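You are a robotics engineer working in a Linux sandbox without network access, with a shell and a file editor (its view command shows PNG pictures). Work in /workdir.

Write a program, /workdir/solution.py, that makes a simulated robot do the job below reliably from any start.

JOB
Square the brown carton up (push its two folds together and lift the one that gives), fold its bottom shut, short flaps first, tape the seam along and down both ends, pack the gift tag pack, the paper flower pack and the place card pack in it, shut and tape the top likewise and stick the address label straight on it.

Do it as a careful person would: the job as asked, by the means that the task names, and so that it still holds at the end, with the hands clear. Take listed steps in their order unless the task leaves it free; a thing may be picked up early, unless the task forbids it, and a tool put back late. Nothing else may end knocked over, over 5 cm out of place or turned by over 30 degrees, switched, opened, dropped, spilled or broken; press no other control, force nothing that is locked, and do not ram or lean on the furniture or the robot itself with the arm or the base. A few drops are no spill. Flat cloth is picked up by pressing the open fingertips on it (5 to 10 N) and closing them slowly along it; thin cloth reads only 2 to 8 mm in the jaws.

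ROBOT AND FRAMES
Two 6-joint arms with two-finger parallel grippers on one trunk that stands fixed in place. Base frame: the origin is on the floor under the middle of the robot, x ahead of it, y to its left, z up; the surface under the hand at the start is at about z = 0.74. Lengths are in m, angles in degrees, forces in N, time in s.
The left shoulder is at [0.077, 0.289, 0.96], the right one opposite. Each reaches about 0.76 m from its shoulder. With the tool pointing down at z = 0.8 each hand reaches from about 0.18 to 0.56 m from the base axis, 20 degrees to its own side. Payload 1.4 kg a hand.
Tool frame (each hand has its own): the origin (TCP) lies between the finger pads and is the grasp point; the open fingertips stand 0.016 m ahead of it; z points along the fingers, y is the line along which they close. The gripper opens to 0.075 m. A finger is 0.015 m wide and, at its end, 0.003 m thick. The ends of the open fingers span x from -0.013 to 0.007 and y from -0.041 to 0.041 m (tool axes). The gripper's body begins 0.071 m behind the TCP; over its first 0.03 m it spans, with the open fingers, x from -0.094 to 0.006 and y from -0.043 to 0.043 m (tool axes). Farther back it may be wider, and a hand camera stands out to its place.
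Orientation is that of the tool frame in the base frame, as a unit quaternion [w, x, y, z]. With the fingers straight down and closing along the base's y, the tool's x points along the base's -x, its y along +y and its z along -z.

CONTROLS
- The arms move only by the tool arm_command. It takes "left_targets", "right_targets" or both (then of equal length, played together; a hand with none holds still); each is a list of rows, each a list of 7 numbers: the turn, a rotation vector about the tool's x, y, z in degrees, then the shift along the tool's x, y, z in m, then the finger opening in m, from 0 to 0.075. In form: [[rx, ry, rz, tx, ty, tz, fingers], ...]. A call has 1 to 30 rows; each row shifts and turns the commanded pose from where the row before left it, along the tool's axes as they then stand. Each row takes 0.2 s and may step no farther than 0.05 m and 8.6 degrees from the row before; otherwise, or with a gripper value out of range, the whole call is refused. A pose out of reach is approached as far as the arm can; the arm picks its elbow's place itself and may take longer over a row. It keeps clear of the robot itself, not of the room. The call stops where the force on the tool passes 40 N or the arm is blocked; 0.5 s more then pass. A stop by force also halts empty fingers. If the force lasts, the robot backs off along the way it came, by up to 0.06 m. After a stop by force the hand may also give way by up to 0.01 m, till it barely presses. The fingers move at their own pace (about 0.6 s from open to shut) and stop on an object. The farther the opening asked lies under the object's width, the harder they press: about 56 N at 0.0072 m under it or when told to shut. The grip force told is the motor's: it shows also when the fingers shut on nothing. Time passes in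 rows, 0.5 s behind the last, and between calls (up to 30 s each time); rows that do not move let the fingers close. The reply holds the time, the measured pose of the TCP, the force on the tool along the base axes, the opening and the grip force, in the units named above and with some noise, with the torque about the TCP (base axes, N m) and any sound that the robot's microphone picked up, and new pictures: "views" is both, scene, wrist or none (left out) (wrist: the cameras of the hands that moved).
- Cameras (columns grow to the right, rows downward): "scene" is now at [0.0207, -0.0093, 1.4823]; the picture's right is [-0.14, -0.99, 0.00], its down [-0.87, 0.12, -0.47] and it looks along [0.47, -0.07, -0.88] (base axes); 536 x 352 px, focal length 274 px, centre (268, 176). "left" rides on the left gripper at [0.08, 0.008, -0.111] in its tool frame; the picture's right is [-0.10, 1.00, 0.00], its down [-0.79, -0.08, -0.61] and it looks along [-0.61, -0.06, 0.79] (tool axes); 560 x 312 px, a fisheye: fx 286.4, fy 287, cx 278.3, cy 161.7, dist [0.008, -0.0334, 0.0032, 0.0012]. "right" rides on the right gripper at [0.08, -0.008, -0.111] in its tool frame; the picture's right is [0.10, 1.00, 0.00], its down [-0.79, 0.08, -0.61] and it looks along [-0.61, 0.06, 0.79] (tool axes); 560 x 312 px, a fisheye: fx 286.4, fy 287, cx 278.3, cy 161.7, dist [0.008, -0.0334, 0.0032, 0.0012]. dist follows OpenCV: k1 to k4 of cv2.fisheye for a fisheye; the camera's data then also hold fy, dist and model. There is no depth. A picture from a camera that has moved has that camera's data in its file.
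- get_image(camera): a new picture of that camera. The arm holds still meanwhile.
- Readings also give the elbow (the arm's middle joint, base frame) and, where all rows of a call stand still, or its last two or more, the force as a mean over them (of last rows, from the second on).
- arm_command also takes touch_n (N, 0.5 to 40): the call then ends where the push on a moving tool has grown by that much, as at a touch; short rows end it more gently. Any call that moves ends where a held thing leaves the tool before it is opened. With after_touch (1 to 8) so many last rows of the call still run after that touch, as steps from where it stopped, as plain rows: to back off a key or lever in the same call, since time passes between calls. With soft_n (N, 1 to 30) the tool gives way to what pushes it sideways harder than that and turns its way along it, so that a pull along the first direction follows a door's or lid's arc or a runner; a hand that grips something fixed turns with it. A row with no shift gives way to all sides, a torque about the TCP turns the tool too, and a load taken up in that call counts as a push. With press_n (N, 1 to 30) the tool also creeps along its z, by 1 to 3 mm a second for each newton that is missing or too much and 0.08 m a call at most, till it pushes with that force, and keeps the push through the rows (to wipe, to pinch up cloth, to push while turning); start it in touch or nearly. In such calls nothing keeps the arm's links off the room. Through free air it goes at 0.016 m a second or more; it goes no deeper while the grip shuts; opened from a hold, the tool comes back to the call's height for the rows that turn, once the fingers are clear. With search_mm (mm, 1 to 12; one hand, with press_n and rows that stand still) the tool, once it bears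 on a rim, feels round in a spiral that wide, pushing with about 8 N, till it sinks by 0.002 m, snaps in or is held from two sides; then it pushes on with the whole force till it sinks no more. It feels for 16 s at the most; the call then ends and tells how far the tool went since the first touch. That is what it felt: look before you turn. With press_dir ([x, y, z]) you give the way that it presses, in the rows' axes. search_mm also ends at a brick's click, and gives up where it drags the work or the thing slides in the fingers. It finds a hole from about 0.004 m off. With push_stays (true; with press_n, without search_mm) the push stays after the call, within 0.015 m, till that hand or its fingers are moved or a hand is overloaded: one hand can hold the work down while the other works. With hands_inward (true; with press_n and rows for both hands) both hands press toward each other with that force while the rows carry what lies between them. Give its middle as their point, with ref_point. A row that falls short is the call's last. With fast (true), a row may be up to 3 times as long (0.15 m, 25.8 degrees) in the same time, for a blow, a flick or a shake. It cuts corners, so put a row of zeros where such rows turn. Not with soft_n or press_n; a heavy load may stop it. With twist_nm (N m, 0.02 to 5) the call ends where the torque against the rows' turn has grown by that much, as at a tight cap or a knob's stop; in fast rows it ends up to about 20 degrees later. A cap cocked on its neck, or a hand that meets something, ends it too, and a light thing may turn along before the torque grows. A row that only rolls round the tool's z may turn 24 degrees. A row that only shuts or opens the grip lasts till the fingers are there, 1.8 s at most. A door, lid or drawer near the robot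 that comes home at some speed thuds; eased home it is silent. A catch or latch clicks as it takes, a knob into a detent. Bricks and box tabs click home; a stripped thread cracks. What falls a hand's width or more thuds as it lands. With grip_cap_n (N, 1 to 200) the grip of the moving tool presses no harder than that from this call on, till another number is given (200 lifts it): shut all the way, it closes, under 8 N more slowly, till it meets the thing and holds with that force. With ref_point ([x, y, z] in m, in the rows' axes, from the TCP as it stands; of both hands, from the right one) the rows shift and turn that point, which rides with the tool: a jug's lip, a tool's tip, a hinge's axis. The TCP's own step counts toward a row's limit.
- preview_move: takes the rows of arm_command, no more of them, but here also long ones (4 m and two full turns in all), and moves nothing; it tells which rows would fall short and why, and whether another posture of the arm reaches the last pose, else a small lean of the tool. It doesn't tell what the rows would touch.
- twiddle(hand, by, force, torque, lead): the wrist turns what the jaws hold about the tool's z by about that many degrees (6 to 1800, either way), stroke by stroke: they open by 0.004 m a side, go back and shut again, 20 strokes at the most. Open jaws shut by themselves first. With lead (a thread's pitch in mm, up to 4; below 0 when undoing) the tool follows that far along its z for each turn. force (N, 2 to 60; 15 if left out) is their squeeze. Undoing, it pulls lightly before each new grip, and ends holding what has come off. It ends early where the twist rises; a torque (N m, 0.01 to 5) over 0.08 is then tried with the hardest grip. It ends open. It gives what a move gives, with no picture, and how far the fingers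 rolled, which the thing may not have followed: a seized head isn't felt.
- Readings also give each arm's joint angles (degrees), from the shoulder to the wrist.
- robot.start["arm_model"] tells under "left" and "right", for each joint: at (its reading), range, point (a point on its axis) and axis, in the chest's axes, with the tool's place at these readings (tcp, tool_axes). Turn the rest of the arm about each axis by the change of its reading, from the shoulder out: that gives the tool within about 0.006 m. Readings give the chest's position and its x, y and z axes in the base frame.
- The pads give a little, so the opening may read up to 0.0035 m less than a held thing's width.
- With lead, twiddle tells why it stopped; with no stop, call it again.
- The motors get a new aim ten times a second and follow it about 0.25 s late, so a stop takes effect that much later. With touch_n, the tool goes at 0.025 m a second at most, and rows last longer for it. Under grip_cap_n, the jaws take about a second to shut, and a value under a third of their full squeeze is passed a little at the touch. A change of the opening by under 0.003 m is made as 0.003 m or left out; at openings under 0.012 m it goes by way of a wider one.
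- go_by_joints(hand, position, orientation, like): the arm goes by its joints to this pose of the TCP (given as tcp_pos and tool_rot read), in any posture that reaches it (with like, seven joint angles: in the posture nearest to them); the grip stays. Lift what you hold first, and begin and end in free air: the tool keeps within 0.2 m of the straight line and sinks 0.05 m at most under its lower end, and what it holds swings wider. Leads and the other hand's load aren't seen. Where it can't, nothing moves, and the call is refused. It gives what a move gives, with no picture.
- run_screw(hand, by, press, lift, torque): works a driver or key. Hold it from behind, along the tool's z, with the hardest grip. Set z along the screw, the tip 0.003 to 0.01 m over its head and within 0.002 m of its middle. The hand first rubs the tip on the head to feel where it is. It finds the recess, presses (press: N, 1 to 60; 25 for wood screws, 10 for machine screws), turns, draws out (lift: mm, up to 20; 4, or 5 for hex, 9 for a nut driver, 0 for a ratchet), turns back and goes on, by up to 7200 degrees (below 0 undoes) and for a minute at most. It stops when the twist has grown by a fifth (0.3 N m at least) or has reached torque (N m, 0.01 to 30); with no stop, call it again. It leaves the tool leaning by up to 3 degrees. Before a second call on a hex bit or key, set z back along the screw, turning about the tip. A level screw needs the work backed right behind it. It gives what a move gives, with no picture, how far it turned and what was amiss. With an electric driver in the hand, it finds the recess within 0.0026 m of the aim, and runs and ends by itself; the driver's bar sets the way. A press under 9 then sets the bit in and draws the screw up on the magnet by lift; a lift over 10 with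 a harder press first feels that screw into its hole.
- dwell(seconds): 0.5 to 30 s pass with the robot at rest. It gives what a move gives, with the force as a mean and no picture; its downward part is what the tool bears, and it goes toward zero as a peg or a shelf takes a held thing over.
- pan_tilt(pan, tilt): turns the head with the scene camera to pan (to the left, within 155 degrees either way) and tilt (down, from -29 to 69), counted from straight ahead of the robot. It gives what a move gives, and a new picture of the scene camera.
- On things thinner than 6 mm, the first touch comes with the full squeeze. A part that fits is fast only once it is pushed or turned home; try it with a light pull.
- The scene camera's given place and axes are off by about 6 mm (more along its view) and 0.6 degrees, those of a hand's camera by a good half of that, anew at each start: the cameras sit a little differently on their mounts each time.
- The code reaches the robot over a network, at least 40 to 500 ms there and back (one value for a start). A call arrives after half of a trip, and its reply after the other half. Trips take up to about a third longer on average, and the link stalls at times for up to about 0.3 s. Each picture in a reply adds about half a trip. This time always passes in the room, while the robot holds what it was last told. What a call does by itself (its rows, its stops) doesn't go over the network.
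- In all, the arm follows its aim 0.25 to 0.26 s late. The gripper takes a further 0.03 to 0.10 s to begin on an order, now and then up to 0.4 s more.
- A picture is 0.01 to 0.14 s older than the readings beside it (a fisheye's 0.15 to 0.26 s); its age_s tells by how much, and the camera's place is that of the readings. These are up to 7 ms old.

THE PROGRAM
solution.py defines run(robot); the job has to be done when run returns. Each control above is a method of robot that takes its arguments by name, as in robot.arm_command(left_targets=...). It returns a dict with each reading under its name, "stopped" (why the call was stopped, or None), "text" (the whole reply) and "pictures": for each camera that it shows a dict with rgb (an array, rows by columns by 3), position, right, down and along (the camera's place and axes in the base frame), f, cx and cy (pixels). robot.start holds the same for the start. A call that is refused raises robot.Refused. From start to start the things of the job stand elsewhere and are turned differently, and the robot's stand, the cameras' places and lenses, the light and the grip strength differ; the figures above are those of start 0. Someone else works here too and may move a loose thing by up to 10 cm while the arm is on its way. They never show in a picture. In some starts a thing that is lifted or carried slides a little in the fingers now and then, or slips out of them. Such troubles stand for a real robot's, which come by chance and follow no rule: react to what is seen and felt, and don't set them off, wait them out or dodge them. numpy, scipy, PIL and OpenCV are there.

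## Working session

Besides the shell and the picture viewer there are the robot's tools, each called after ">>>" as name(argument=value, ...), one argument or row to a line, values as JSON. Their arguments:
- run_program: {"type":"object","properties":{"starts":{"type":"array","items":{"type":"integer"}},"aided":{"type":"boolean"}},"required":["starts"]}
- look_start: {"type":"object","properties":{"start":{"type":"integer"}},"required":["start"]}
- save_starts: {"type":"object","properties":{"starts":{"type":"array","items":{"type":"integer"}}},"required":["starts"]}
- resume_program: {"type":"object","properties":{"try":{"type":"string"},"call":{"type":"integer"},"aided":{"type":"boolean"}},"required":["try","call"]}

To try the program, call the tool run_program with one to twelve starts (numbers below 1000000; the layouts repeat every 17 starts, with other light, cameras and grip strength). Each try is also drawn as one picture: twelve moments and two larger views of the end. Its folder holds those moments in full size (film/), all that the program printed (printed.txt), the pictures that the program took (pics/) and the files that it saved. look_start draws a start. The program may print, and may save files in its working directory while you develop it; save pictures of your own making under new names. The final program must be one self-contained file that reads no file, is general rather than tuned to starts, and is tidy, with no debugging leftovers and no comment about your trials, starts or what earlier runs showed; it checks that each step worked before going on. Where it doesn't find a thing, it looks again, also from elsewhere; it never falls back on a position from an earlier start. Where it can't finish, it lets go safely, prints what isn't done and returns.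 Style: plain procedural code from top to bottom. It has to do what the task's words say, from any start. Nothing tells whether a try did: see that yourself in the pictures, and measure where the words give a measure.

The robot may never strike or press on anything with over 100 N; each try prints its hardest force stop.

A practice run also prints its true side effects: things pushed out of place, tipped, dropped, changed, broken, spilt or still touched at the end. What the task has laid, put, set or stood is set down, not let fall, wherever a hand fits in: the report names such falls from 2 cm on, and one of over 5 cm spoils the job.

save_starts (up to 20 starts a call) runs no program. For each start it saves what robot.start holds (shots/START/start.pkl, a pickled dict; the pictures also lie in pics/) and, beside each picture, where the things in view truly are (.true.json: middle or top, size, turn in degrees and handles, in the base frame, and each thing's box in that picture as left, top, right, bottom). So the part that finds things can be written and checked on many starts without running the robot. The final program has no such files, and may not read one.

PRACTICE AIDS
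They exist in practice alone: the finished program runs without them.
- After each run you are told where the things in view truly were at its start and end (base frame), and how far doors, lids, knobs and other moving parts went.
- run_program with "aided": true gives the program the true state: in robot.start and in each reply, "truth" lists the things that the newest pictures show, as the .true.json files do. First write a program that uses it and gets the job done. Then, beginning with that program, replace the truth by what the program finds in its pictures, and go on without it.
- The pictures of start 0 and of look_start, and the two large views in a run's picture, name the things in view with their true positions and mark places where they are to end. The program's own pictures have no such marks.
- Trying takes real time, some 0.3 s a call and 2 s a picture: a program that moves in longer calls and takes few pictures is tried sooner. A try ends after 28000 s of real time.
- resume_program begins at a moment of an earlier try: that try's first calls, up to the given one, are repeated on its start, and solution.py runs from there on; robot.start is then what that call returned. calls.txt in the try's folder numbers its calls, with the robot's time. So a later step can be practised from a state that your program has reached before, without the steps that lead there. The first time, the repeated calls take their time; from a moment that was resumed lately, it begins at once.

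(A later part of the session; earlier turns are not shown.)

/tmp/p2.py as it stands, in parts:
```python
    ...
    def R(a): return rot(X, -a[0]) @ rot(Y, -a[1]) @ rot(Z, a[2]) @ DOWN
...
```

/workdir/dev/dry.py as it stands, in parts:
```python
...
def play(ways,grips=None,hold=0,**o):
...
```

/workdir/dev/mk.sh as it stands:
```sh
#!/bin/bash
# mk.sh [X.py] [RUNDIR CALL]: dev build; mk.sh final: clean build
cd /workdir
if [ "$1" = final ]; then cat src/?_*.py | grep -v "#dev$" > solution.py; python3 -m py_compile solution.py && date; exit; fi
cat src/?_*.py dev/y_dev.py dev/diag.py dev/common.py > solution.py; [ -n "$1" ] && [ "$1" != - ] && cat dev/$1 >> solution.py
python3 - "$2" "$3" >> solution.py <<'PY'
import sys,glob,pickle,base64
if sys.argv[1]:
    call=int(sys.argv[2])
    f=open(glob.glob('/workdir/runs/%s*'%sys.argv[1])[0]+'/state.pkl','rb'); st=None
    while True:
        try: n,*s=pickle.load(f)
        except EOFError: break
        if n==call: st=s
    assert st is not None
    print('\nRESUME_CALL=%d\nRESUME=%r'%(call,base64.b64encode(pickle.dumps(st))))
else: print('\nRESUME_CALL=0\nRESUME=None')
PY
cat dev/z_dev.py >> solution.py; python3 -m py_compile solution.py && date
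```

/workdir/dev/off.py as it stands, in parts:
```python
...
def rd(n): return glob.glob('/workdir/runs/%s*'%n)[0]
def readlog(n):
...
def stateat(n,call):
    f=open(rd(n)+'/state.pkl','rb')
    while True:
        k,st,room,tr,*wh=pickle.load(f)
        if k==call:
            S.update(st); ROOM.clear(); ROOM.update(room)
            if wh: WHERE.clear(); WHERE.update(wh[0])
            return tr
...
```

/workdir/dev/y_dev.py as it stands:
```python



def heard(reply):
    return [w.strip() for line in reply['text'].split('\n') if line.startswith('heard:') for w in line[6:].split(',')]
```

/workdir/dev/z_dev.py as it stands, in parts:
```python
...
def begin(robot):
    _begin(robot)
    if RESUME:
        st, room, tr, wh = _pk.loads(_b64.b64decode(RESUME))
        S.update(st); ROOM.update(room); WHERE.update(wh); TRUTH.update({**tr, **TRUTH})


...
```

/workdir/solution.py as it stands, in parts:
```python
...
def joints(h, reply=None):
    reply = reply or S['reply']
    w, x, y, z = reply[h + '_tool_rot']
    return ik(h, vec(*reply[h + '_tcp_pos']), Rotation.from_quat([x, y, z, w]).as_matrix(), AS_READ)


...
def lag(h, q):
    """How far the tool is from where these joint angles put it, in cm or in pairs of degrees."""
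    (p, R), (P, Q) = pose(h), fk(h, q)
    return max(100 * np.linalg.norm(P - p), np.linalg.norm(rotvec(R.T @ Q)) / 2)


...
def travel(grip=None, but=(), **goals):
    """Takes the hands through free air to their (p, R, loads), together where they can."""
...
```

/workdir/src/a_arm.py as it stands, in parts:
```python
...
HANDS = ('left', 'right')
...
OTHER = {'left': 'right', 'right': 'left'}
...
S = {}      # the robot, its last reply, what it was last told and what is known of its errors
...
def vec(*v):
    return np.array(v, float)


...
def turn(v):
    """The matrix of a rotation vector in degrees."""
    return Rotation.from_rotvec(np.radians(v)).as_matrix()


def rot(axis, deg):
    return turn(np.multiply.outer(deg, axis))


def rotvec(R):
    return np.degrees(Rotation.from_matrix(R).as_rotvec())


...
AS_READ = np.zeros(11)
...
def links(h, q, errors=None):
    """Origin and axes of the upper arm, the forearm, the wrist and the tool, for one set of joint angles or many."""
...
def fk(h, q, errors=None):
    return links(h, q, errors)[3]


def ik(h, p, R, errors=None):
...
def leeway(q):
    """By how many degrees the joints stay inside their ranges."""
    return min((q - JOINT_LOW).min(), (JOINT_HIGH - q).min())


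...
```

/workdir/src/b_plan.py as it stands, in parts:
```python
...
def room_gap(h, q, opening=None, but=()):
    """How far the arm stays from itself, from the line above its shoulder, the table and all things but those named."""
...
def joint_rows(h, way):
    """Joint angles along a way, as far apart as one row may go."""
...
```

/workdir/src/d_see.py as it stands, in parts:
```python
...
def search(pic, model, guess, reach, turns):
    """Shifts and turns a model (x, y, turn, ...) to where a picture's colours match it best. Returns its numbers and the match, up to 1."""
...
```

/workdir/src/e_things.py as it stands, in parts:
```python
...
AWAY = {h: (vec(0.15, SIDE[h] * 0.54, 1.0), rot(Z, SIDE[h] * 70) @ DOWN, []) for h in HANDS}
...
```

View /workdir/pics/a.png

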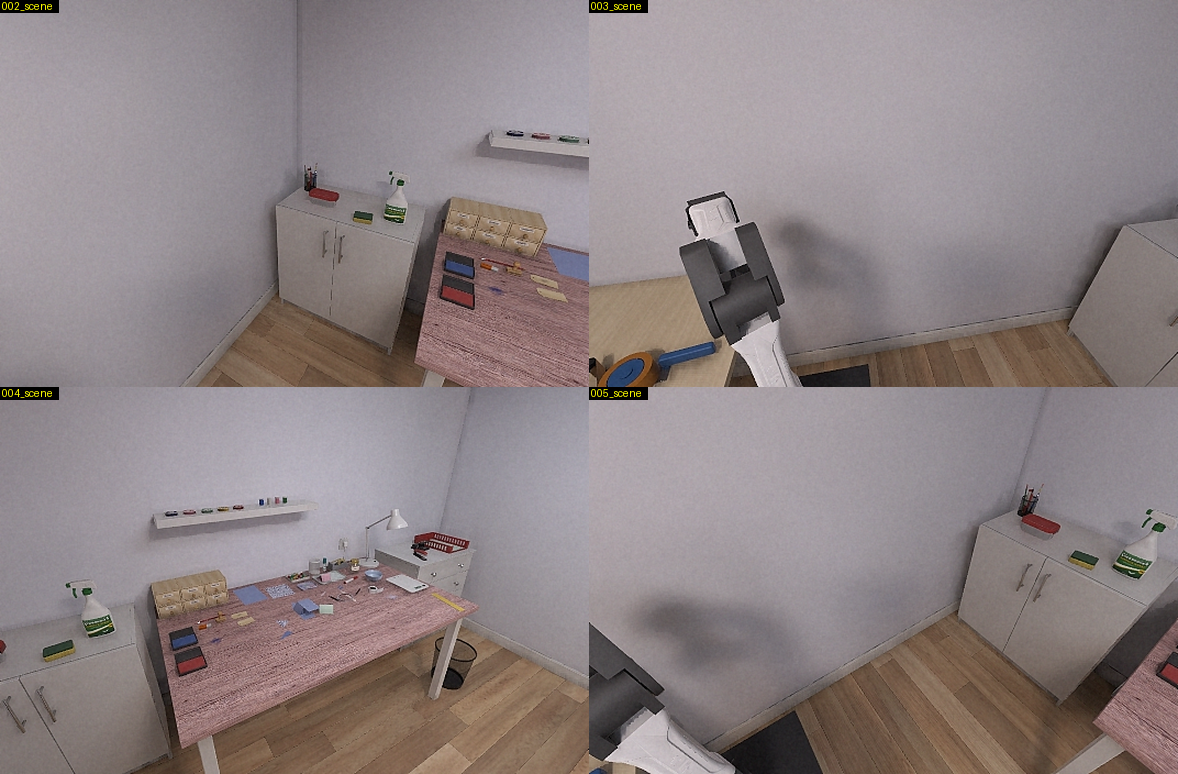

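```bash
cd /workdir && cat > /tmp/h4.py <<'EOF'
exec(open('/workdir/dev/off.py').read())
L=readlog('087_start12')
for e in L[5:]:
    r=e['reply']; stateat('087_start12',e['n']); print(e['n'],r['t'],S['told']['right'].round(1),r['right_joint angles'],r['right_ft_force'],r['right_ft_torque'],r['stopped'])
# every recorded posture with the upper arm far back
import collections
for d in sorted(glob.glob('runs/0[6-8]*_start*')):
    if not os.path.exists(d+'/log.pkl'): continue
    try: L=readlog(os.path.basename(d))
    except Exception: continue
    Q=[(e['reply']['right_joint angles'],e['n']) for e in L if 'right_joint angles' in e['reply'] and e['reply']['right_joint angles'][1]<-31 and abs(e['reply']['right_joint angles'][0])<30]
    if Q: print(os.path.basename(d),[np.round(q)[[0,1,3,4,5,6]].astype(int).tolist() for q,n in sorted(Q,key=lambda a:a[0][1])[:1]])
EOF
python3 /tmp/h4.py 2>&1 | cut -c1-230; python3 dev/v.py 087_start12 1 1.4 4
```

```text
6 20.7 [  4. -15. 128. -18.  94.   8.] [4.7, -15.0, 0.0, 128.3, -18.0, 95.3, 8.2] [4.0, -0.5, 0.6] [0.01, 0.09, 0.0] None
7 21.8 [  4.  -20.  128.3 -18.   94.    8. ] [4.6, -19.7, 0.0, 127.7, -17.3, 94.7, 7.9] [2.5, 1.2, 0.8] [-0.05, 0.05, -0.04] None
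8 22.8 [  4.  -23.  129.2 -18.   94.    8. ] [4.4, -22.8, 0.0, 128.7, -17.5, 94.6, 8.0] [1.8, 1.3, -0.7] [-0.02, -0.07, 0.01] None
9 23.9 [  4.  -26.  130.1 -18.   94.    8. ] [4.1, -25.9, 0.0, 130.0, -17.9, 94.0, 7.9] [3.1, 0.6, 1.8] [-0.03, 0.05, -0.04] None
10 24.9 [  4. -29. 131. -18.  94.   8.] [4.1, -28.7, 0.0, 130.5, -17.5, 94.1, 7.8] [2.0, 2.4, -1.2] [0.02, -0.03, -0.05] None
11 26.0 [  4.  -32.  131.9 -18.   94.    8. ] [3.9, -31.7, 0.0, 131.6, -17.7, 94.0, 8.0] [1.5, 0.4, 1.8] [0.01, -0.02, 0.01] None
12 27.0 [  4.  -35.  132.8 -18.   94.    8. ] [4.2, -34.8, 0.0, 132.3, -17.4, 94.3, 7.7] [2.1, -0.6, 1.5] [0.02, -0.04, 0.01] None
13 28.5 [  4.2 -37.9 133.4 -17.5  94.4   7.7] [4.2, -37.8, 0.0, 133.4, -17.6, 94.3, 7.8] [-0.4, 0.2, -0.3] [-0.01, 0.0, 0.01] stopped in row 1 (right hand): the arm was blocked; the commanded pose is now the measured one
14 28.5 [  4.2 -37.9 133.4 -17.5  94.4   7.7] [4.2, -37.8, 0.0, 133.4, -17.6, 94.3, 7.8] [-0.4, 0.2, -0.3] [-0.01, 0.0, 0.01] None
063_start26 [[-14, -33, 146, 32, 74, -107]]
063_start34 [[7, -49, 148, 44, 89, -105]]
065_start0 [[18, -38, 154, 30, 98, -108]]
065_start3 [[8, -39, 146, 46, 92, -109]]
066_start0 [[18, -37, 154, 29, 98, -108]]
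066_start3 [[8, -39, 146, 47, 92, -108]]
070_start0 [[18, -38, 154, 29, 98, -108]]
070_start3 [[8, -39, 146, 47, 92, -109]]
071_start3 [[-8, -33, 143, -20, 83, 7]]
074_start3 [[5, -32, 150, -29, 94, 8]]
076_start0 [[18, -37, 154, 29, 98, -107]]
076_start15 [[13, -32, 136, 55, 72, 109]]
077_start0 [[18, -37, 154, 30, 97, -108]]
077_start35 [[-2, -32, 161, 15, 61, 89]]
077_start38 [[-13, -37, 148, 34, 75, -106]]
077_start39 [[7, -46, 151, 38, 80, 60]]
077_start40 [[-5, -39, 152, 30, 81, 78]]
077_start41 [[-17, -33, 146, 33, 72, -109]]
078_start2 [[25, -31, 146, 37, 101, -56]]
078_start23 [[-3, -38, 152, 30, 82, 79]]
078_start40 [[-6, -39, 152, 31, 81, 77]]
079_start0 [[18, -37, 154, 30, 97, -108]]
079_start15 [[13, -32, 135, 56, 71, 109]]
079_start3 [[8, -39, 146, 47, 92, -109]]
079_start6 [[-4, -38, 152, 30, 82, 78]]
082_start20 [[4, -33, 150, -28, 95, 8]]
082_start23 [[6, -34, 161, 13, 93, -79]]
082_start8 [[15, -32, 133, -13, 103, 5]]
084_start23 [[6, -33, 160, 14, 93, -78]]
084_start8 [[6, -34, 151, -29, 97, 4]]
086_start12 [[4, -39, 134, -11, 94, 8]]
086_start14 [[-13, -33, 146, 32, 74, -105]]
086_start2 [[6, -35, 151, -27, 96, 2]]
086_start32 [[4, -35, 152, -25, 94, 10]]
086_start5 [[14, -38, 146, 36, 93, -99]]
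087_start12 [[4, -38, 133, -18, 94, 8]]
/workdir/runs/087_start12 5 (750, 492)
```

View /workdir/pics/a.png

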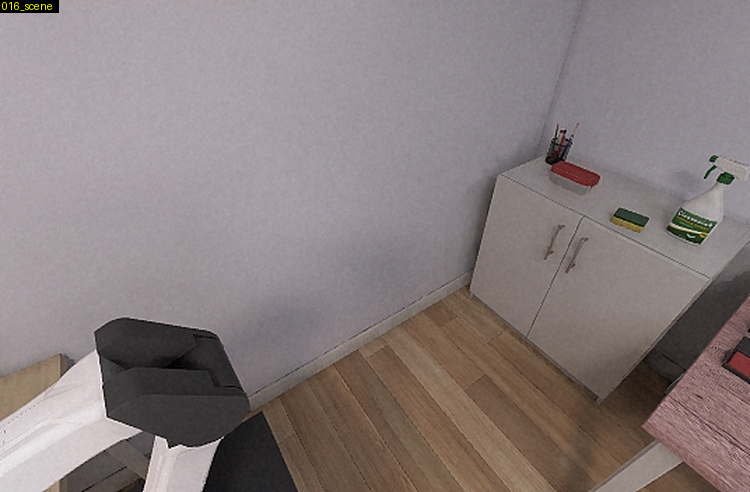

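```bash
cd /workdir && cat > /tmp/h5.py <<'EOF'
exec(open('/workdir/dev/off.py').read())
stateat('086_start12',132); E=S['errors']['right']; print(E.round(1))
for q in ((4,-35,132.8,-18,94,8),(4,-38,133.4,-17.6,94,8),(4.3,-39.3,134.4,-14,94,8),(-45,-18,122.8,-24,44,8)):
    (p,R),(P,Q)=fk('right',vec(*q),AS_READ),fk('right',vec(*q),E); print(q,p.round(3),((P-p)*1000).round(),'%.1f mm %.1f deg'%(1000*np.linalg.norm(P-p),np.linalg.norm(rotvec(R.T@Q))))
for d in sorted(glob.glob('runs/08[2-6]*_start*')):
    if not os.path.exists(d+'/log.pkl'): continue
    L=readlog(os.path.basename(d)); out=[]
    for h in HANDS:
        m=[]
        for e in L:
            if e['name']=='arm_command' and np.any(e['errors'][h]) and h+'_targets' in e['kw']:
                q=joints(h,e['reply']); (p,R),(P,Q)=fk(h,q,AS_READ),fk(h,q,e['errors'][h]); m.append((1000*np.linalg.norm(P-p),np.linalg.norm(rotvec(R.T@Q)),e['n']))
        if m: m=np.array(m); out.append('%s %.0f mm #%d %.1f deg'%(h[0],m[:,0].max(),m[m[:,0].argmax(),2],m[:,1].max()))
    print(os.path.basename(d),out)
EOF
python3 /tmp/h5.py 2>&1 | cut -c1-230
```

```text
[-0.   0.3  0.7  9.1 -2.2 -1.9 39.5  1.2 -6.3 -0.1 -0.4]
(4, -35, 132.8, -18, 94, 8) [ 0.423 -0.28   1.202] [ 35.   6. -50.] 62.0 mm 10.2 deg
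(4, -38, 133.4, -17.6, 94, 8) [ 0.411 -0.281  1.213] [ 37.   6. -51.] 63.0 mm 10.2 deg
(4.3, -39.3, 134.4, -14, 94, 8) [ 0.406 -0.28   1.196] [ 35.   6. -50.] 61.4 mm 10.2 deg
(-45, -18, 122.8, -24, 44, 8) [ 0.417 -0.481  1.193] [ 35.   9. -41.] 54.2 mm 8.7 deg
082_start15 ['l 17 mm #192 4.5 deg', 'r 10 mm #53 6.0 deg']
082_start20 ['l 14 mm #431 5.3 deg', 'r 11 mm #136 2.9 deg']
082_start23 ['l 28 mm #114 5.2 deg', 'r 6 mm #215 2.4 deg']
082_start8 ['l 20 mm #336 3.9 deg', 'r 12 mm #371 3.8 deg']
083_start23 []
084_start13 ['l 15 mm #241 3.0 deg', 'r 12 mm #439 3.9 deg']
084_start15 ['l 16 mm #321 4.3 deg', 'r 13 mm #232 5.8 deg']
084_start23 ['l 32 mm #252 6.1 deg', 'r 8 mm #55 3.3 deg']
084_start8 ['l 21 mm #256 4.0 deg', 'r 12 mm #364 3.7 deg']
085_start15 []
086_start1 ['l 30 mm #50 6.1 deg', 'r 17 mm #204 5.4 deg']
086_start10 ['l 22 mm #249 3.8 deg', 'r 6 mm #51 2.8 deg']
086_start12 ['l 17 mm #72 4.6 deg', 'r 60 mm #133 11.4 deg']
086_start14 ['l 14 mm #219 5.5 deg', 'r 10 mm #387 2.2 deg']
086_start2 ['l 13 mm #357 2.8 deg', 'r 9 mm #92 5.6 deg']
086_start32 ['l 16 mm #227 4.2 deg', 'r 11 mm #198 5.9 deg']
086_start5 []
086_start9 ['l 17 mm #432 6.7 deg', 'r 11 mm #394 4.9 deg']
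```

```bash
cd /workdir && cat > /tmp/h6.py <<'EOF'
exec(open('/workdir/dev/off.py').read())
stateat('086_start12',132); E=S['errors']['right']
def dq(h,q,E):
    P,Q=fk(h,q,E); return ik(h,P,Q,AS_READ)-q-E[:6]
def de(h,q,E):
    P,Q=fk(h,q,E); return 1000*np.linalg.norm(links(h,ik(h,P,Q,AS_READ),AS_READ)[1][0]-links(h,q,AS_READ)[1][0])
for q in ((4,-32,131.9,-18,94,8),(4,-35,132.8,-18,94,8),(4,-38,133.4,-17.6,94,8),(4.5,-39.2,134.5,-4.9,94.4,13.8),(-45,-18,122.8,-24,44,8)):
    print(q,dq('right',vec(*q),E).round(1),round(de('right',vec(*q),E)))
for d in ('086_start12','084_start23','086_start1'):
  L=readlog(d); stateat(d,100)
  for h in HANDS:
    E=S['errors'][h]
    m=[(dq(h,joints(h,e['reply']),E),e['n'],joints(h,e['reply'])) for e in L if e['name']=='arm_command' and h+'_targets' in e['kw'] and not e['reply']['stopped']]
    print(d,h,E.round(1))
    for j in range(6):
        b=max(m,key=lambda a:abs(a[0][j])); print('   j',j,b[0].round(1),b[1],b[2].round())
    b=max(m,key=lambda a:de(h,a[2],E)); print('   elbow',round(de(h,b[2],E)),b[1],b[2].round())
EOF
python3 /tmp/h6.py 2>&1 | cut -c1-230
```

```text
(4, -32, 131.9, -18, 94, 8) [-0.2  9.2 -3.6 -6.  -0.2 -0.2] 44
(4, -35, 132.8, -18, 94, 8) [-0.2  9.3 -3.2 -6.5 -0.2 -0.1] 44
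(4, -38, 133.4, -17.6, 94, 8) [-0.2  9.3 -2.7 -7.  -0.2 -0.1] 44
(4.5, -39.2, 134.5, -4.9, 94.4, 13.8) [-0.3  9.4 -2.6 -7.2 -0.3 -0.2] 44
(-45, -18, 122.8, -24, 44, 8) [ 5.5  6.2 -3.3 -3.5  5.5  0.3] 30
086_start12 left [-0.1  1.1 -0.2  2.   0.4 -2.5  7.9 -1.6 -1.9  0.1 -0.8]
   j 0 [ 1.1 -0.1  0.1 -0.4 -0.7  1. ] 21 [-69.   6.  94.  80.  90.   1.]
   j 1 [-0.3  3.7 -7.5  3.3  0.1 -0.7] 113 [ 47.  53.  35.  34.  90. -26.]
   j 2 [-0.3  3.7 -7.5  3.3  0.1 -0.7] 113 [ 47.  53.  35.  34.  90. -26.]
   j 3 [-0.3  3.7 -7.5  3.3  0.1 -0.7] 113 [ 47.  53.  35.  34.  90. -26.]
   j 4 [ 1.1 -0.1  0.1 -0.4 -0.7  1. ] 1 [-70.   6.  94.  80.  90.  -0.]
   j 5 [-0.8  0.8 -1.4  0.1 -0.2 -1.1] 16 [ 61.  32. 112. -17. 100. -97.]
   elbow 22 113 [ 47.  53.  35.  34.  90. -26.]
086_start12 right [-0.   0.3  0.7  9.1 -2.2 -1.9 39.5  1.2 -6.3 -0.1 -0.4]
   j 0 [-12.7  10.3   1.4 -18.1  -9.  -10.9] 82 [ 46. -61. 160.  28. 131. -61.]
   j 1 [ -6.7  16.5  -3.8 -15.1  -5.   -4.9] 84 [ 32. -37. 171. -13. 120. -74.]
   j 2 [  0.9  14.3 -25.    9.4   0.1   1.2] 96 [-9. 42. 58. 70. 45. -5.]
   j 3 [-12.7  10.3   1.4 -18.1  -9.  -10.9] 82 [ 46. -61. 160.  28. 131. -61.]
   j 4 [-12.7  10.3   1.4 -18.1  -9.  -10.9] 82 [ 46. -61. 160.  28. 131. -61.]
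   j 5 [-12.7  10.3   1.4 -18.1  -9.  -10.9] 82 [ 46. -61. 160.  28. 131. -61.]
   elbow 78 84 [ 32. -37. 171. -13. 120. -74.]
084_start23 left [-0.4  1.3  0.1  3.6 -0.3 -1.5 15.1  1.9 -0.4  0.2 -0.6]
   j 0 [ 2.3  1.1 -1.5  0.1 -0.6  2.3] 237 [-71.   4.  96.  76.  91.  -0.]
   j 1 [ -1.1   9.4 -19.7  10.   -0.6  -1.1] 117 [ 46.  54.  33.  32.  90. -28.]
   j 2 [ -1.1   9.4 -19.7  10.   -0.6  -1.1] 117 [ 46.  54.  33.  32.  90. -28.]
   j 3 [ -1.1   9.4 -19.7  10.   -0.6  -1.1] 117 [ 46.  54.  33.  32.  90. -28.]
   j 4 [-1.8  0.7 -2.7  2.1 -1.6 -1.2] 217 [ 42.  35. 132. -65.  68.  46.]
   j 5 [-1.2  2.7 -6.7  5.9 -0.1 -2.7] 218 [34. 58. 74. 15. 28. 90.]
   elbow 50 117 [ 46.  54.  33.  32.  90. -28.]
084_start23 right [ 0.   0.4 -0.   1.3  0.1  1.9  4.6  1.1 -3.1  0.1 -0.9]
   j 0 [-0.9  0.4  0.5 -2.8  0.1 -1.6] 238 [ 54. -40. 155.  35. 138. -46.]
   j 1 [ 0.1  1.8 -4.4  1.7 -0.1  0.2] 175 [ -2.  57.  32.  67.  54. -61.]
   j 2 [ 0.1  1.8 -4.4  1.7 -0.1  0.2] 175 [ -2.  57.  32.  67.  54. -61.]
   j 3 [ 0.8  0.5  0.2 -4.6 -0.1  3.4] 217 [-36.  27. 138. -17.  17.   0.]
   j 4 [ 0.3 -0.1  0.6 -0.7 -0.9  0.3] 40 [-70.   6.  93.  81.  90.   0.]
   j 5 [ 0.8  0.5  0.2 -4.6 -0.1  3.4] 217 [-36.  27. 138. -17.  17.   0.]
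   elbow 10 175 [ -2.  57.  32.  67.  54. -61.]
086_start1 left [  0.    0.6  -0.4  -5.3   0.   -0.3 -22.6   3.3  -0.6   0.2  -0.8]
   j 0 [-4.7 -1.2  1.  -0.2 -1.1 -4.6] 50 [-70.   6.  93.  80.  90.   0.]
   j 1 [ 1.5 -9.4 16.5 -7.6  1.6  0.3] 136 [ 40.  55.  33.  41.  84. -33.]
   j 2 [ 0.7 -9.4 16.6 -8.5  0.5  0.9] 3 [ 22.  63.  41.  79.  45. -13.]
   j 3 [ 0.7 -9.4 16.6 -8.5  0.5  0.9] 3 [ 22.  63.  41.  79.  45. -13.]
   j 4 [ 3.2 -4.5  3.8  0.2  3.   1.5] 10 [  45.   -2.  142.   -7.   86. -106.]
   j 5 [-4.7 -1.7  1.4 -0.2 -0.7 -4.6] 53 [-65.   6.  93.  85.  90.   5.]
   elbow 41 136 [ 40.  55.  33.  41.  84. -33.]
086_start1 right [ 0.2  0.  -0.7 -1.1  2.1  3.  -9.1 -2.3 -3.1  0.  -0.8]
   j 0 [-2.3 -0.5  0.9 -0.8 -0.8 -2.3] 1 [-70.   6.  93.  80.  90.   0.]
   j 1 [-0.3 -5.6  9.6 -4.5 -0.1 -0.5] 120 [-3. 57. 33. 83. 42.  1.]
   j 2 [-0.3 -5.6  9.6 -4.5 -0.1 -0.5] 120 [-3. 57. 33. 83. 42.  1.]
   j 3 [-0.3 -5.6  9.6 -4.5 -0.1 -0.5] 120 [-3. 57. 33. 83. 42.  1.]
   j 4 [-2.  -2.1  1.6 -0.5 -2.   0.6] 166 [-33. -20. 127. -16.  57.   2.]
   j 5 [-1.7  0.2  0.6  1.7  0.5 -3.5] 25 [-42.  30. 129.  55.  27.  35.]
   elbow 26 120 [-3. 57. 33. 83. 42.  1.]
```

```bash
cd /workdir && cat > dev/x6.py <<'EOF'

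def run(robot):
    begin(robot)
    travel(**AWAY)
    h = 'right'
    q = vec(4, -15, 128, -18, 94, 8)
    play({h: joint_rows(h, np.linspace(S['told'][h], q, 30))[1:]})
    for pitch in (45, 60, 70, 78, 86, 95, 110):
        line = []
        for z in (1.1, 1.15, 1.2, 1.26):
            for x in (0.38, 0.42, 0.5):
                q = ik(h, vec(x, -0.28, z), rot(Y, pitch) @ rot(Z, 8))
                if leeway(q) < 2 or room_gap(h, q) < 0.01:
                    line.append('.')
                    continue
                try:
                    play({h: joint_rows(h, np.linspace(S['told'][h], q, 30))[1:]})
                    line.append('o')
                except Trouble as t:
                    line.append('B' if 'blocked' in str(t) and lag(h, q) < 1 else '?')
            line.append(' ')
        print(pitch, ''.join(line))
EOF
dev/mk.sh x6.py
```

```text
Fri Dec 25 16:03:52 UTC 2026
```

>>> run_program(
  starts=[12],
  aided=true,
)

```text
start 12: the program ran to its end; ended at 108 s after 74 calls; force stops 0; side effects: none; picture: runs/088_start12/film.png
truly, at the start (base frame, m): brown carton middle [0.435, -0.229, 0.742], turned -81.0 degrees; gift tag pack middle [0.375, -0.003, 0.752], turned -114.0 degrees; brown carton inside top [0.396, -0.235, 0.818], turned -81.0 degrees; paper flower pack middle [0.361, 0.122, 0.757], turned -82.0 degrees; place card pack middle [0.498, 0.031, 0.755], turned 55.0 degrees; address label middle [0.627, 0.054, 0.815], turned -67.0 degrees; brown carton left bottom flap middle [0.351, -0.207, 0.748], turned to 0.0 degrees (shut 90.0, open 0.0); brown carton front bottom flap middle [0.352, -0.242, 0.742], turned to 0.0 degrees (shut 90.0, open 0.0); brown carton left wall middle [0.43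, -0.194, 0.748], turned to 2.0 degrees (shut 90.0, open 0.0); brown carton back bottom flap middle [0.376, -0.39, 0.751], turned to 0.0 degrees (shut 90.0, open 0.0); brown carton back wall middle [0.459, -0.377, 0.751], turned to 178.0 degrees (shut 90.0, open 0.0); brown carton left top flap middle [0.509, -0.182, 0.748], turned to 0.0 degrees (shut 90.0, open 0.0); brown carton front top flap middle [0.518, -0.216, 0.742], turned to 0.0 degrees (shut 90.0, open 0.0); brown carton back top flap middle [0.542, -0.364, 0.751], turned to 0.0 degrees (shut 90.0, open 0.0); blue tape gun middle [0.494, -0.563, 0.769], turned 7.0 degrees
truly, at the end (base frame, m): brown carton middle [0.435, -0.229, 0.742], turned -81.0 degrees; gift tag pack middle [0.375, -0.003, 0.752], turned -114.0 degrees; brown carton inside top [0.396, -0.235, 0.818], turned -81.0 degrees; paper flower pack middle [0.361, 0.122, 0.757], turned -82.0 degrees; place card pack middle [0.498, 0.031, 0.755], turned 55.0 degrees; address label middle [0.627, 0.054, 0.815], turned -67.0 degrees
truly, parts that move: brown carton left bottom flap turns from 90 (shut) to 0 (open) degrees: 0 at the start, 0 to 0 on the way, 0 at the end; brown carton front bottom flap turns from 90 (shut) to 0 (open) degrees: 0 at the start, 0 to 0 on the way, 0 at the end; brown carton left wall turns from 90 (shut) to 0 (open) degrees: 2 at the start, 2 to 2 on the way, 2 at the end; brown carton back bottom flap turns from 90 (shut) to 0 (open) degrees: 0 at the start, 0 to 0 on the way, 0 at the end; brown carton back wall turns from 90 (shut) to 0 (open) degrees: 178 at the start, 178 to 178 on the way, 178 at the end; brown carton left top flap turns from 90 (shut) to 0 (open) degrees: 0 at the start, 0 to 0 on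 the way, 0 at the end; brown carton front top flap turns from 90 (shut) to 0 (open) degrees: 0 at the start, 0 to 0 on the way, 0 at the end; brown carton back top flap turns from 90 (shut) to 0 (open) degrees: 0 at the start, 0 to 0 on the way, 0 at the end
45 ... ... ... BBo 
60 ... ??o ??o BBo 
70 ??o ?oo BBo ooo 
78 ?oo Boo ooo ooo 
86 Boo ooo ooo ooo 
95 ooo ooo ooo ooo 
110 ooo ooo ooo ooo
```

```bash
cd /workdir && cat > /tmp/h7.py <<'EOF'
exec(open('/workdir/dev/off.py').read())
stateat('086_start12',132); E=S['errors']['right']
L=readlog('088_start12'); rows=[]
for a,e in zip(L,L[1:]):
    r=e['reply']; q=joints('right',r); P,Q=fk('right',q,E); qt=ik('right',P,Q,AS_READ)
    odd=[l for l in r['text'].split('\n') if 'reach' in l]
    rows.append((q[1],'%d %s q %s true %s dt %.1f rows %d %s'%(e['n'],'B' if r['stopped'] else '-',q.round()[1:4],qt.round()[1:4],r['t']-a['reply']['t'],len(e['kw']['right_targets']),odd[0][60:130] if odd else '')))
for _,s in sorted(rows)[:34]: print(s)
EOF
python3 /tmp/h7.py 2>&1 | cut -c1-230
```

```text
30 B q [-48. 150. -23.] true [-36. 149. -25.] dt 2.0 rows 3 
39 B q [-48. 154. -20.] true [-35. 152. -21.] dt 2.4 rows 5 
21 B q [-47. 146. -30.] true [-36. 145. -30.] dt 2.0 rows 3 
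33 - q [-47. 138. -15.] true [-37. 137. -14.] dt 1.5 rows 3 
27 B q [-47. 161. -33.] true [-31. 158. -36.] dt 2.3 rows 5 
42 - q [-47. 142. -10.] true [-36. 141. -10.] dt 1.5 rows 3 
51 - q [-46. 145.  -3.] true [-35. 143.  -3.] dt 1.8 rows 5 
18 B q [-45. 157. -37.] true [-31. 154. -39.] dt 1.9 rows 3 
45 - q [-44. 130.  -1.] true [-36. 130.   1.] dt 1.4 rows 3 
24 - q [-44. 132. -18.] true [-34. 131. -17.] dt 1.5 rows 3 
12 B q [-43. 141. -36.] true [-33. 139. -35.] dt 2.0 rows 3 
54 - q [-43. 132.   5.] true [-34. 131.   7.] dt 1.4 rows 3 
15 B q [-43. 168. -53.] true [-25. 164. -57.] dt 2.4 rows 5 
36 - q [-42. 123.  -5.] true [-34. 123.  -3.] dt 1.4 rows 3 
9 B q [-42. 154. -48.] true [-29. 152. -49.] dt 2.0 rows 3 
48 - q [-39. 114.  10.] true [-32. 114.  13.] dt 1.5 rows 3 
57 - q [-39. 119.  14.] true [-31. 119.  16.] dt 1.4 rows 3 
6 B q [-38. 165. -65.] true [-22. 161. -68.] dt 2.1 rows 4 
63 - q [-38. 129.  18.] true [-29. 128.  20.] dt 1.8 rows 5 
34 - q [-37. 135. -23.] true [-27. 133. -20.] dt 1.0 rows 1 
31 - q [-36. 146. -34.] true [-25. 143. -33.] dt 1.2 rows 1 
43 - q [-36. 139. -18.] true [-25. 136. -16.] dt 1.0 rows 1 
22 B q [-35. 143. -39.] true [-25. 140. -37.] dt 1.5 rows 1 
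46 - q [-35. 128.  -8.] true [-26. 126.  -5.] dt 1.1 rows 1 
40 - q [-35. 150. -31.] true [-23. 146. -30.] dt 1.0 rows 1 
25 - q [-35. 129. -25.] true [-25. 127. -22.] dt 1.0 rows 1 
52 - q [-34. 141. -13.] true [-24. 138. -11.] dt 1.0 rows 1 
37 - q [-34. 121. -10.] true [-26. 119.  -7.] dt 1.1 rows 1 
66 - q [-34. 115.  27.] true [-26. 114.  31.] dt 1.4 rows 3 
3 B q [-34. 151. -72.] true [-21. 147. -71.] dt 2.7 rows 7 
55 - q [-33. 130.  -2.] true [-24. 127.   1.] dt 1.1 rows 1 
60 - q [-33. 102.  24.] true [-27. 102.  28.] dt 1.4 rows 3 
19 - q [-33. 153. -53.] true [-21. 149. -52.] dt 1.1 rows 1 
13 B q [-33. 137. -46.] true [-22. 134. -43.] dt 1.5 rows 1 
```

```bash
cd /workdir && cat > /tmp/h8.py <<'EOF'
exec(open('/workdir/dev/off.py').read())
import re
for d in sorted(glob.glob('runs/0[6-8]*_start*')):
    d=os.path.basename(d)
    if not os.path.exists(rd(d)+'/log.pkl') or d[:3] in ('087','088'): continue
    try: L=readlog(d)
    except Exception: continue
    k=0
    for a,e in zip(L,L[1:]):
        s=e['reply'].get('stopped')
        if e['name']=='arm_command' and s:
            k+=1
            if k>3: break
            try: stateat(d,e['n']-1)
            except Exception: continue
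            h='left' if 'left hand' in s else 'right'; rows=e['kw'].get(h+'_targets',[]); m=re.search(r'row (\d+)',s); n=int(m.group(1)) if m else 0
            p,R=fk(h,S['told'][h],AS_READ)
            for row in rows[:n]: p=p+R@vec(*row[3:6]); R=R@turn(vec(*row[:3]))
            P,Q=fk(h,joints(h,e['reply']),AS_READ); o=OTHER[h]
            print(d,e['n'],s[8:62],'of',len(rows),'lag %.0fmm %.1fdeg'%(1000*np.linalg.norm(P-p),np.linalg.norm(rotvec(R.T@Q))),'other F %.0f->%.0f'%(np.linalg.norm(a['reply'][o+'_ft_force']),np.linalg.norm(e['reply'][o+'_ft_force'])),'moved %.0f'%(1000*np.linalg.norm(vec(*a['reply'][o+'_tcp_pos'])-e['reply'][o+'_tcp_pos'])))
EOF
python3 /tmp/h8.py 2>&1 | cut -c1-200 | tail -40
```

```text
064_start34 84 in row 5 (left hand): the force on the tool passed its of 5 lag 24mm 1.3deg other F 1->3 moved 0
065_start0 100 in row 7 (right hand): the force on the tool passed it of 10 lag 74mm 14.8deg other F 11->7 moved 17
065_start10 45 in row 7 (right hand): the force on the tool passed it of 7 lag 14mm 0.4deg other F 1->1 moved 0
065_start3 64 in row 9 (left hand): the force on the tool passed its of 9 lag 88mm 28.2deg other F 21->1 moved 32
065_start9 46 in row 1 (right hand): the force on the tool passed it of 3 lag 29mm 4.6deg other F 1->1 moved 1
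066_start0 58 in row 2 (left hand): the force on the tool passed its of 2 lag 117mm 27.9deg other F 27->5 moved 14
066_start10 65 in row 2 (left hand): the arm was blocked; the command of 2 lag 137mm 32.3deg other F 23->1 moved 18
066_start9 67 in row 2 (left hand): the force on the tool passed its of 2 lag 128mm 30.7deg other F 31->3 moved 13
067_start3 109 in row 3 (left hand): the force on the tool passed its of 3 lag 13mm 2.3deg other F 3->1 moved 38
068_start3 72 in row 3 (left hand): the force on the tool passed its of 3 lag 118mm 27.2deg other F 27->3 moved 12
073_start3 294 in row 19 (left hand): the arm was blocked (arm near t of 25 lag 64mm 18.1deg other F 4->1 moved 1
076_start0 344 in row 9 (right hand): the held thing left the tool; t of 20 lag 12mm 3.7deg other F 2->1 moved 0
077_start35 162 in row 11 (right hand): the held thing left the tool;  of 24 lag 9mm 4.4deg other F 0->2 moved 0
077_start36 90 in row 12 (right hand): the held thing left the tool;  of 20 lag 7mm 1.8deg other F 1->1 moved 0
078_start40 123 in row 3 (right hand): the held thing left the tool; t of 16 lag 25mm 4.0deg other F 1->1 moved 0
079_start0 130 in row 20 (right hand): the held thing left the tool;  of 20 lag 3mm 0.7deg other F 14->4 moved 18
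079_start0 234 in row 20 (right hand): the held thing left the tool;  of 20 lag 3mm 0.7deg other F 14->2 moved 9
084_start13 271 in row 5 (right hand): the held thing left the tool; t of 26 lag 5mm 1.5deg other F 2->2 moved 0
084_start13 432 in row 2 (right hand): the held thing left the tool; t of 2 lag 5mm 0.4deg other F 17->2 moved 9
084_start23 434 in row 5 (right hand): the held thing left the tool; t of 20 lag 23mm 7.6deg other F 1->2 moved 0
086_start1 48 in row 5 (right hand): the held thing left the tool; t of 6 lag 29mm 5.0deg other F 1->1 moved 0
086_start10 270 in row 6 (right hand): the held thing left the tool; t of 30 lag 18mm 6.8deg other F 2->1 moved 0
086_start12 133 in row 7 (right hand): the arm was blocked; the comman of 7 lag 39mm 9.2deg other F 14->5 moved 18
086_start12 134 in row 8 (right hand): the arm was blocked; the comman of 8 lag 11mm 2.5deg other F 5->2 moved 8
086_start12 135 in row 8 (right hand): the arm was blocked; the comman of 8 lag 6mm 1.4deg other F 2->1 moved 5
086_start2 172 in row 15 (right hand): the held thing left the tool;  of 20 lag 21mm 5.8deg other F 13->5 moved 17
086_start2 275 in row 18 (right hand): the held thing left the tool;  of 20 lag 8mm 3.6deg other F 4->1 moved 1
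086_start2 475 in row 17 (right hand): the held thing left the tool;  of 20 lag 4mm 1.6deg other F 3->2 moved 0
```

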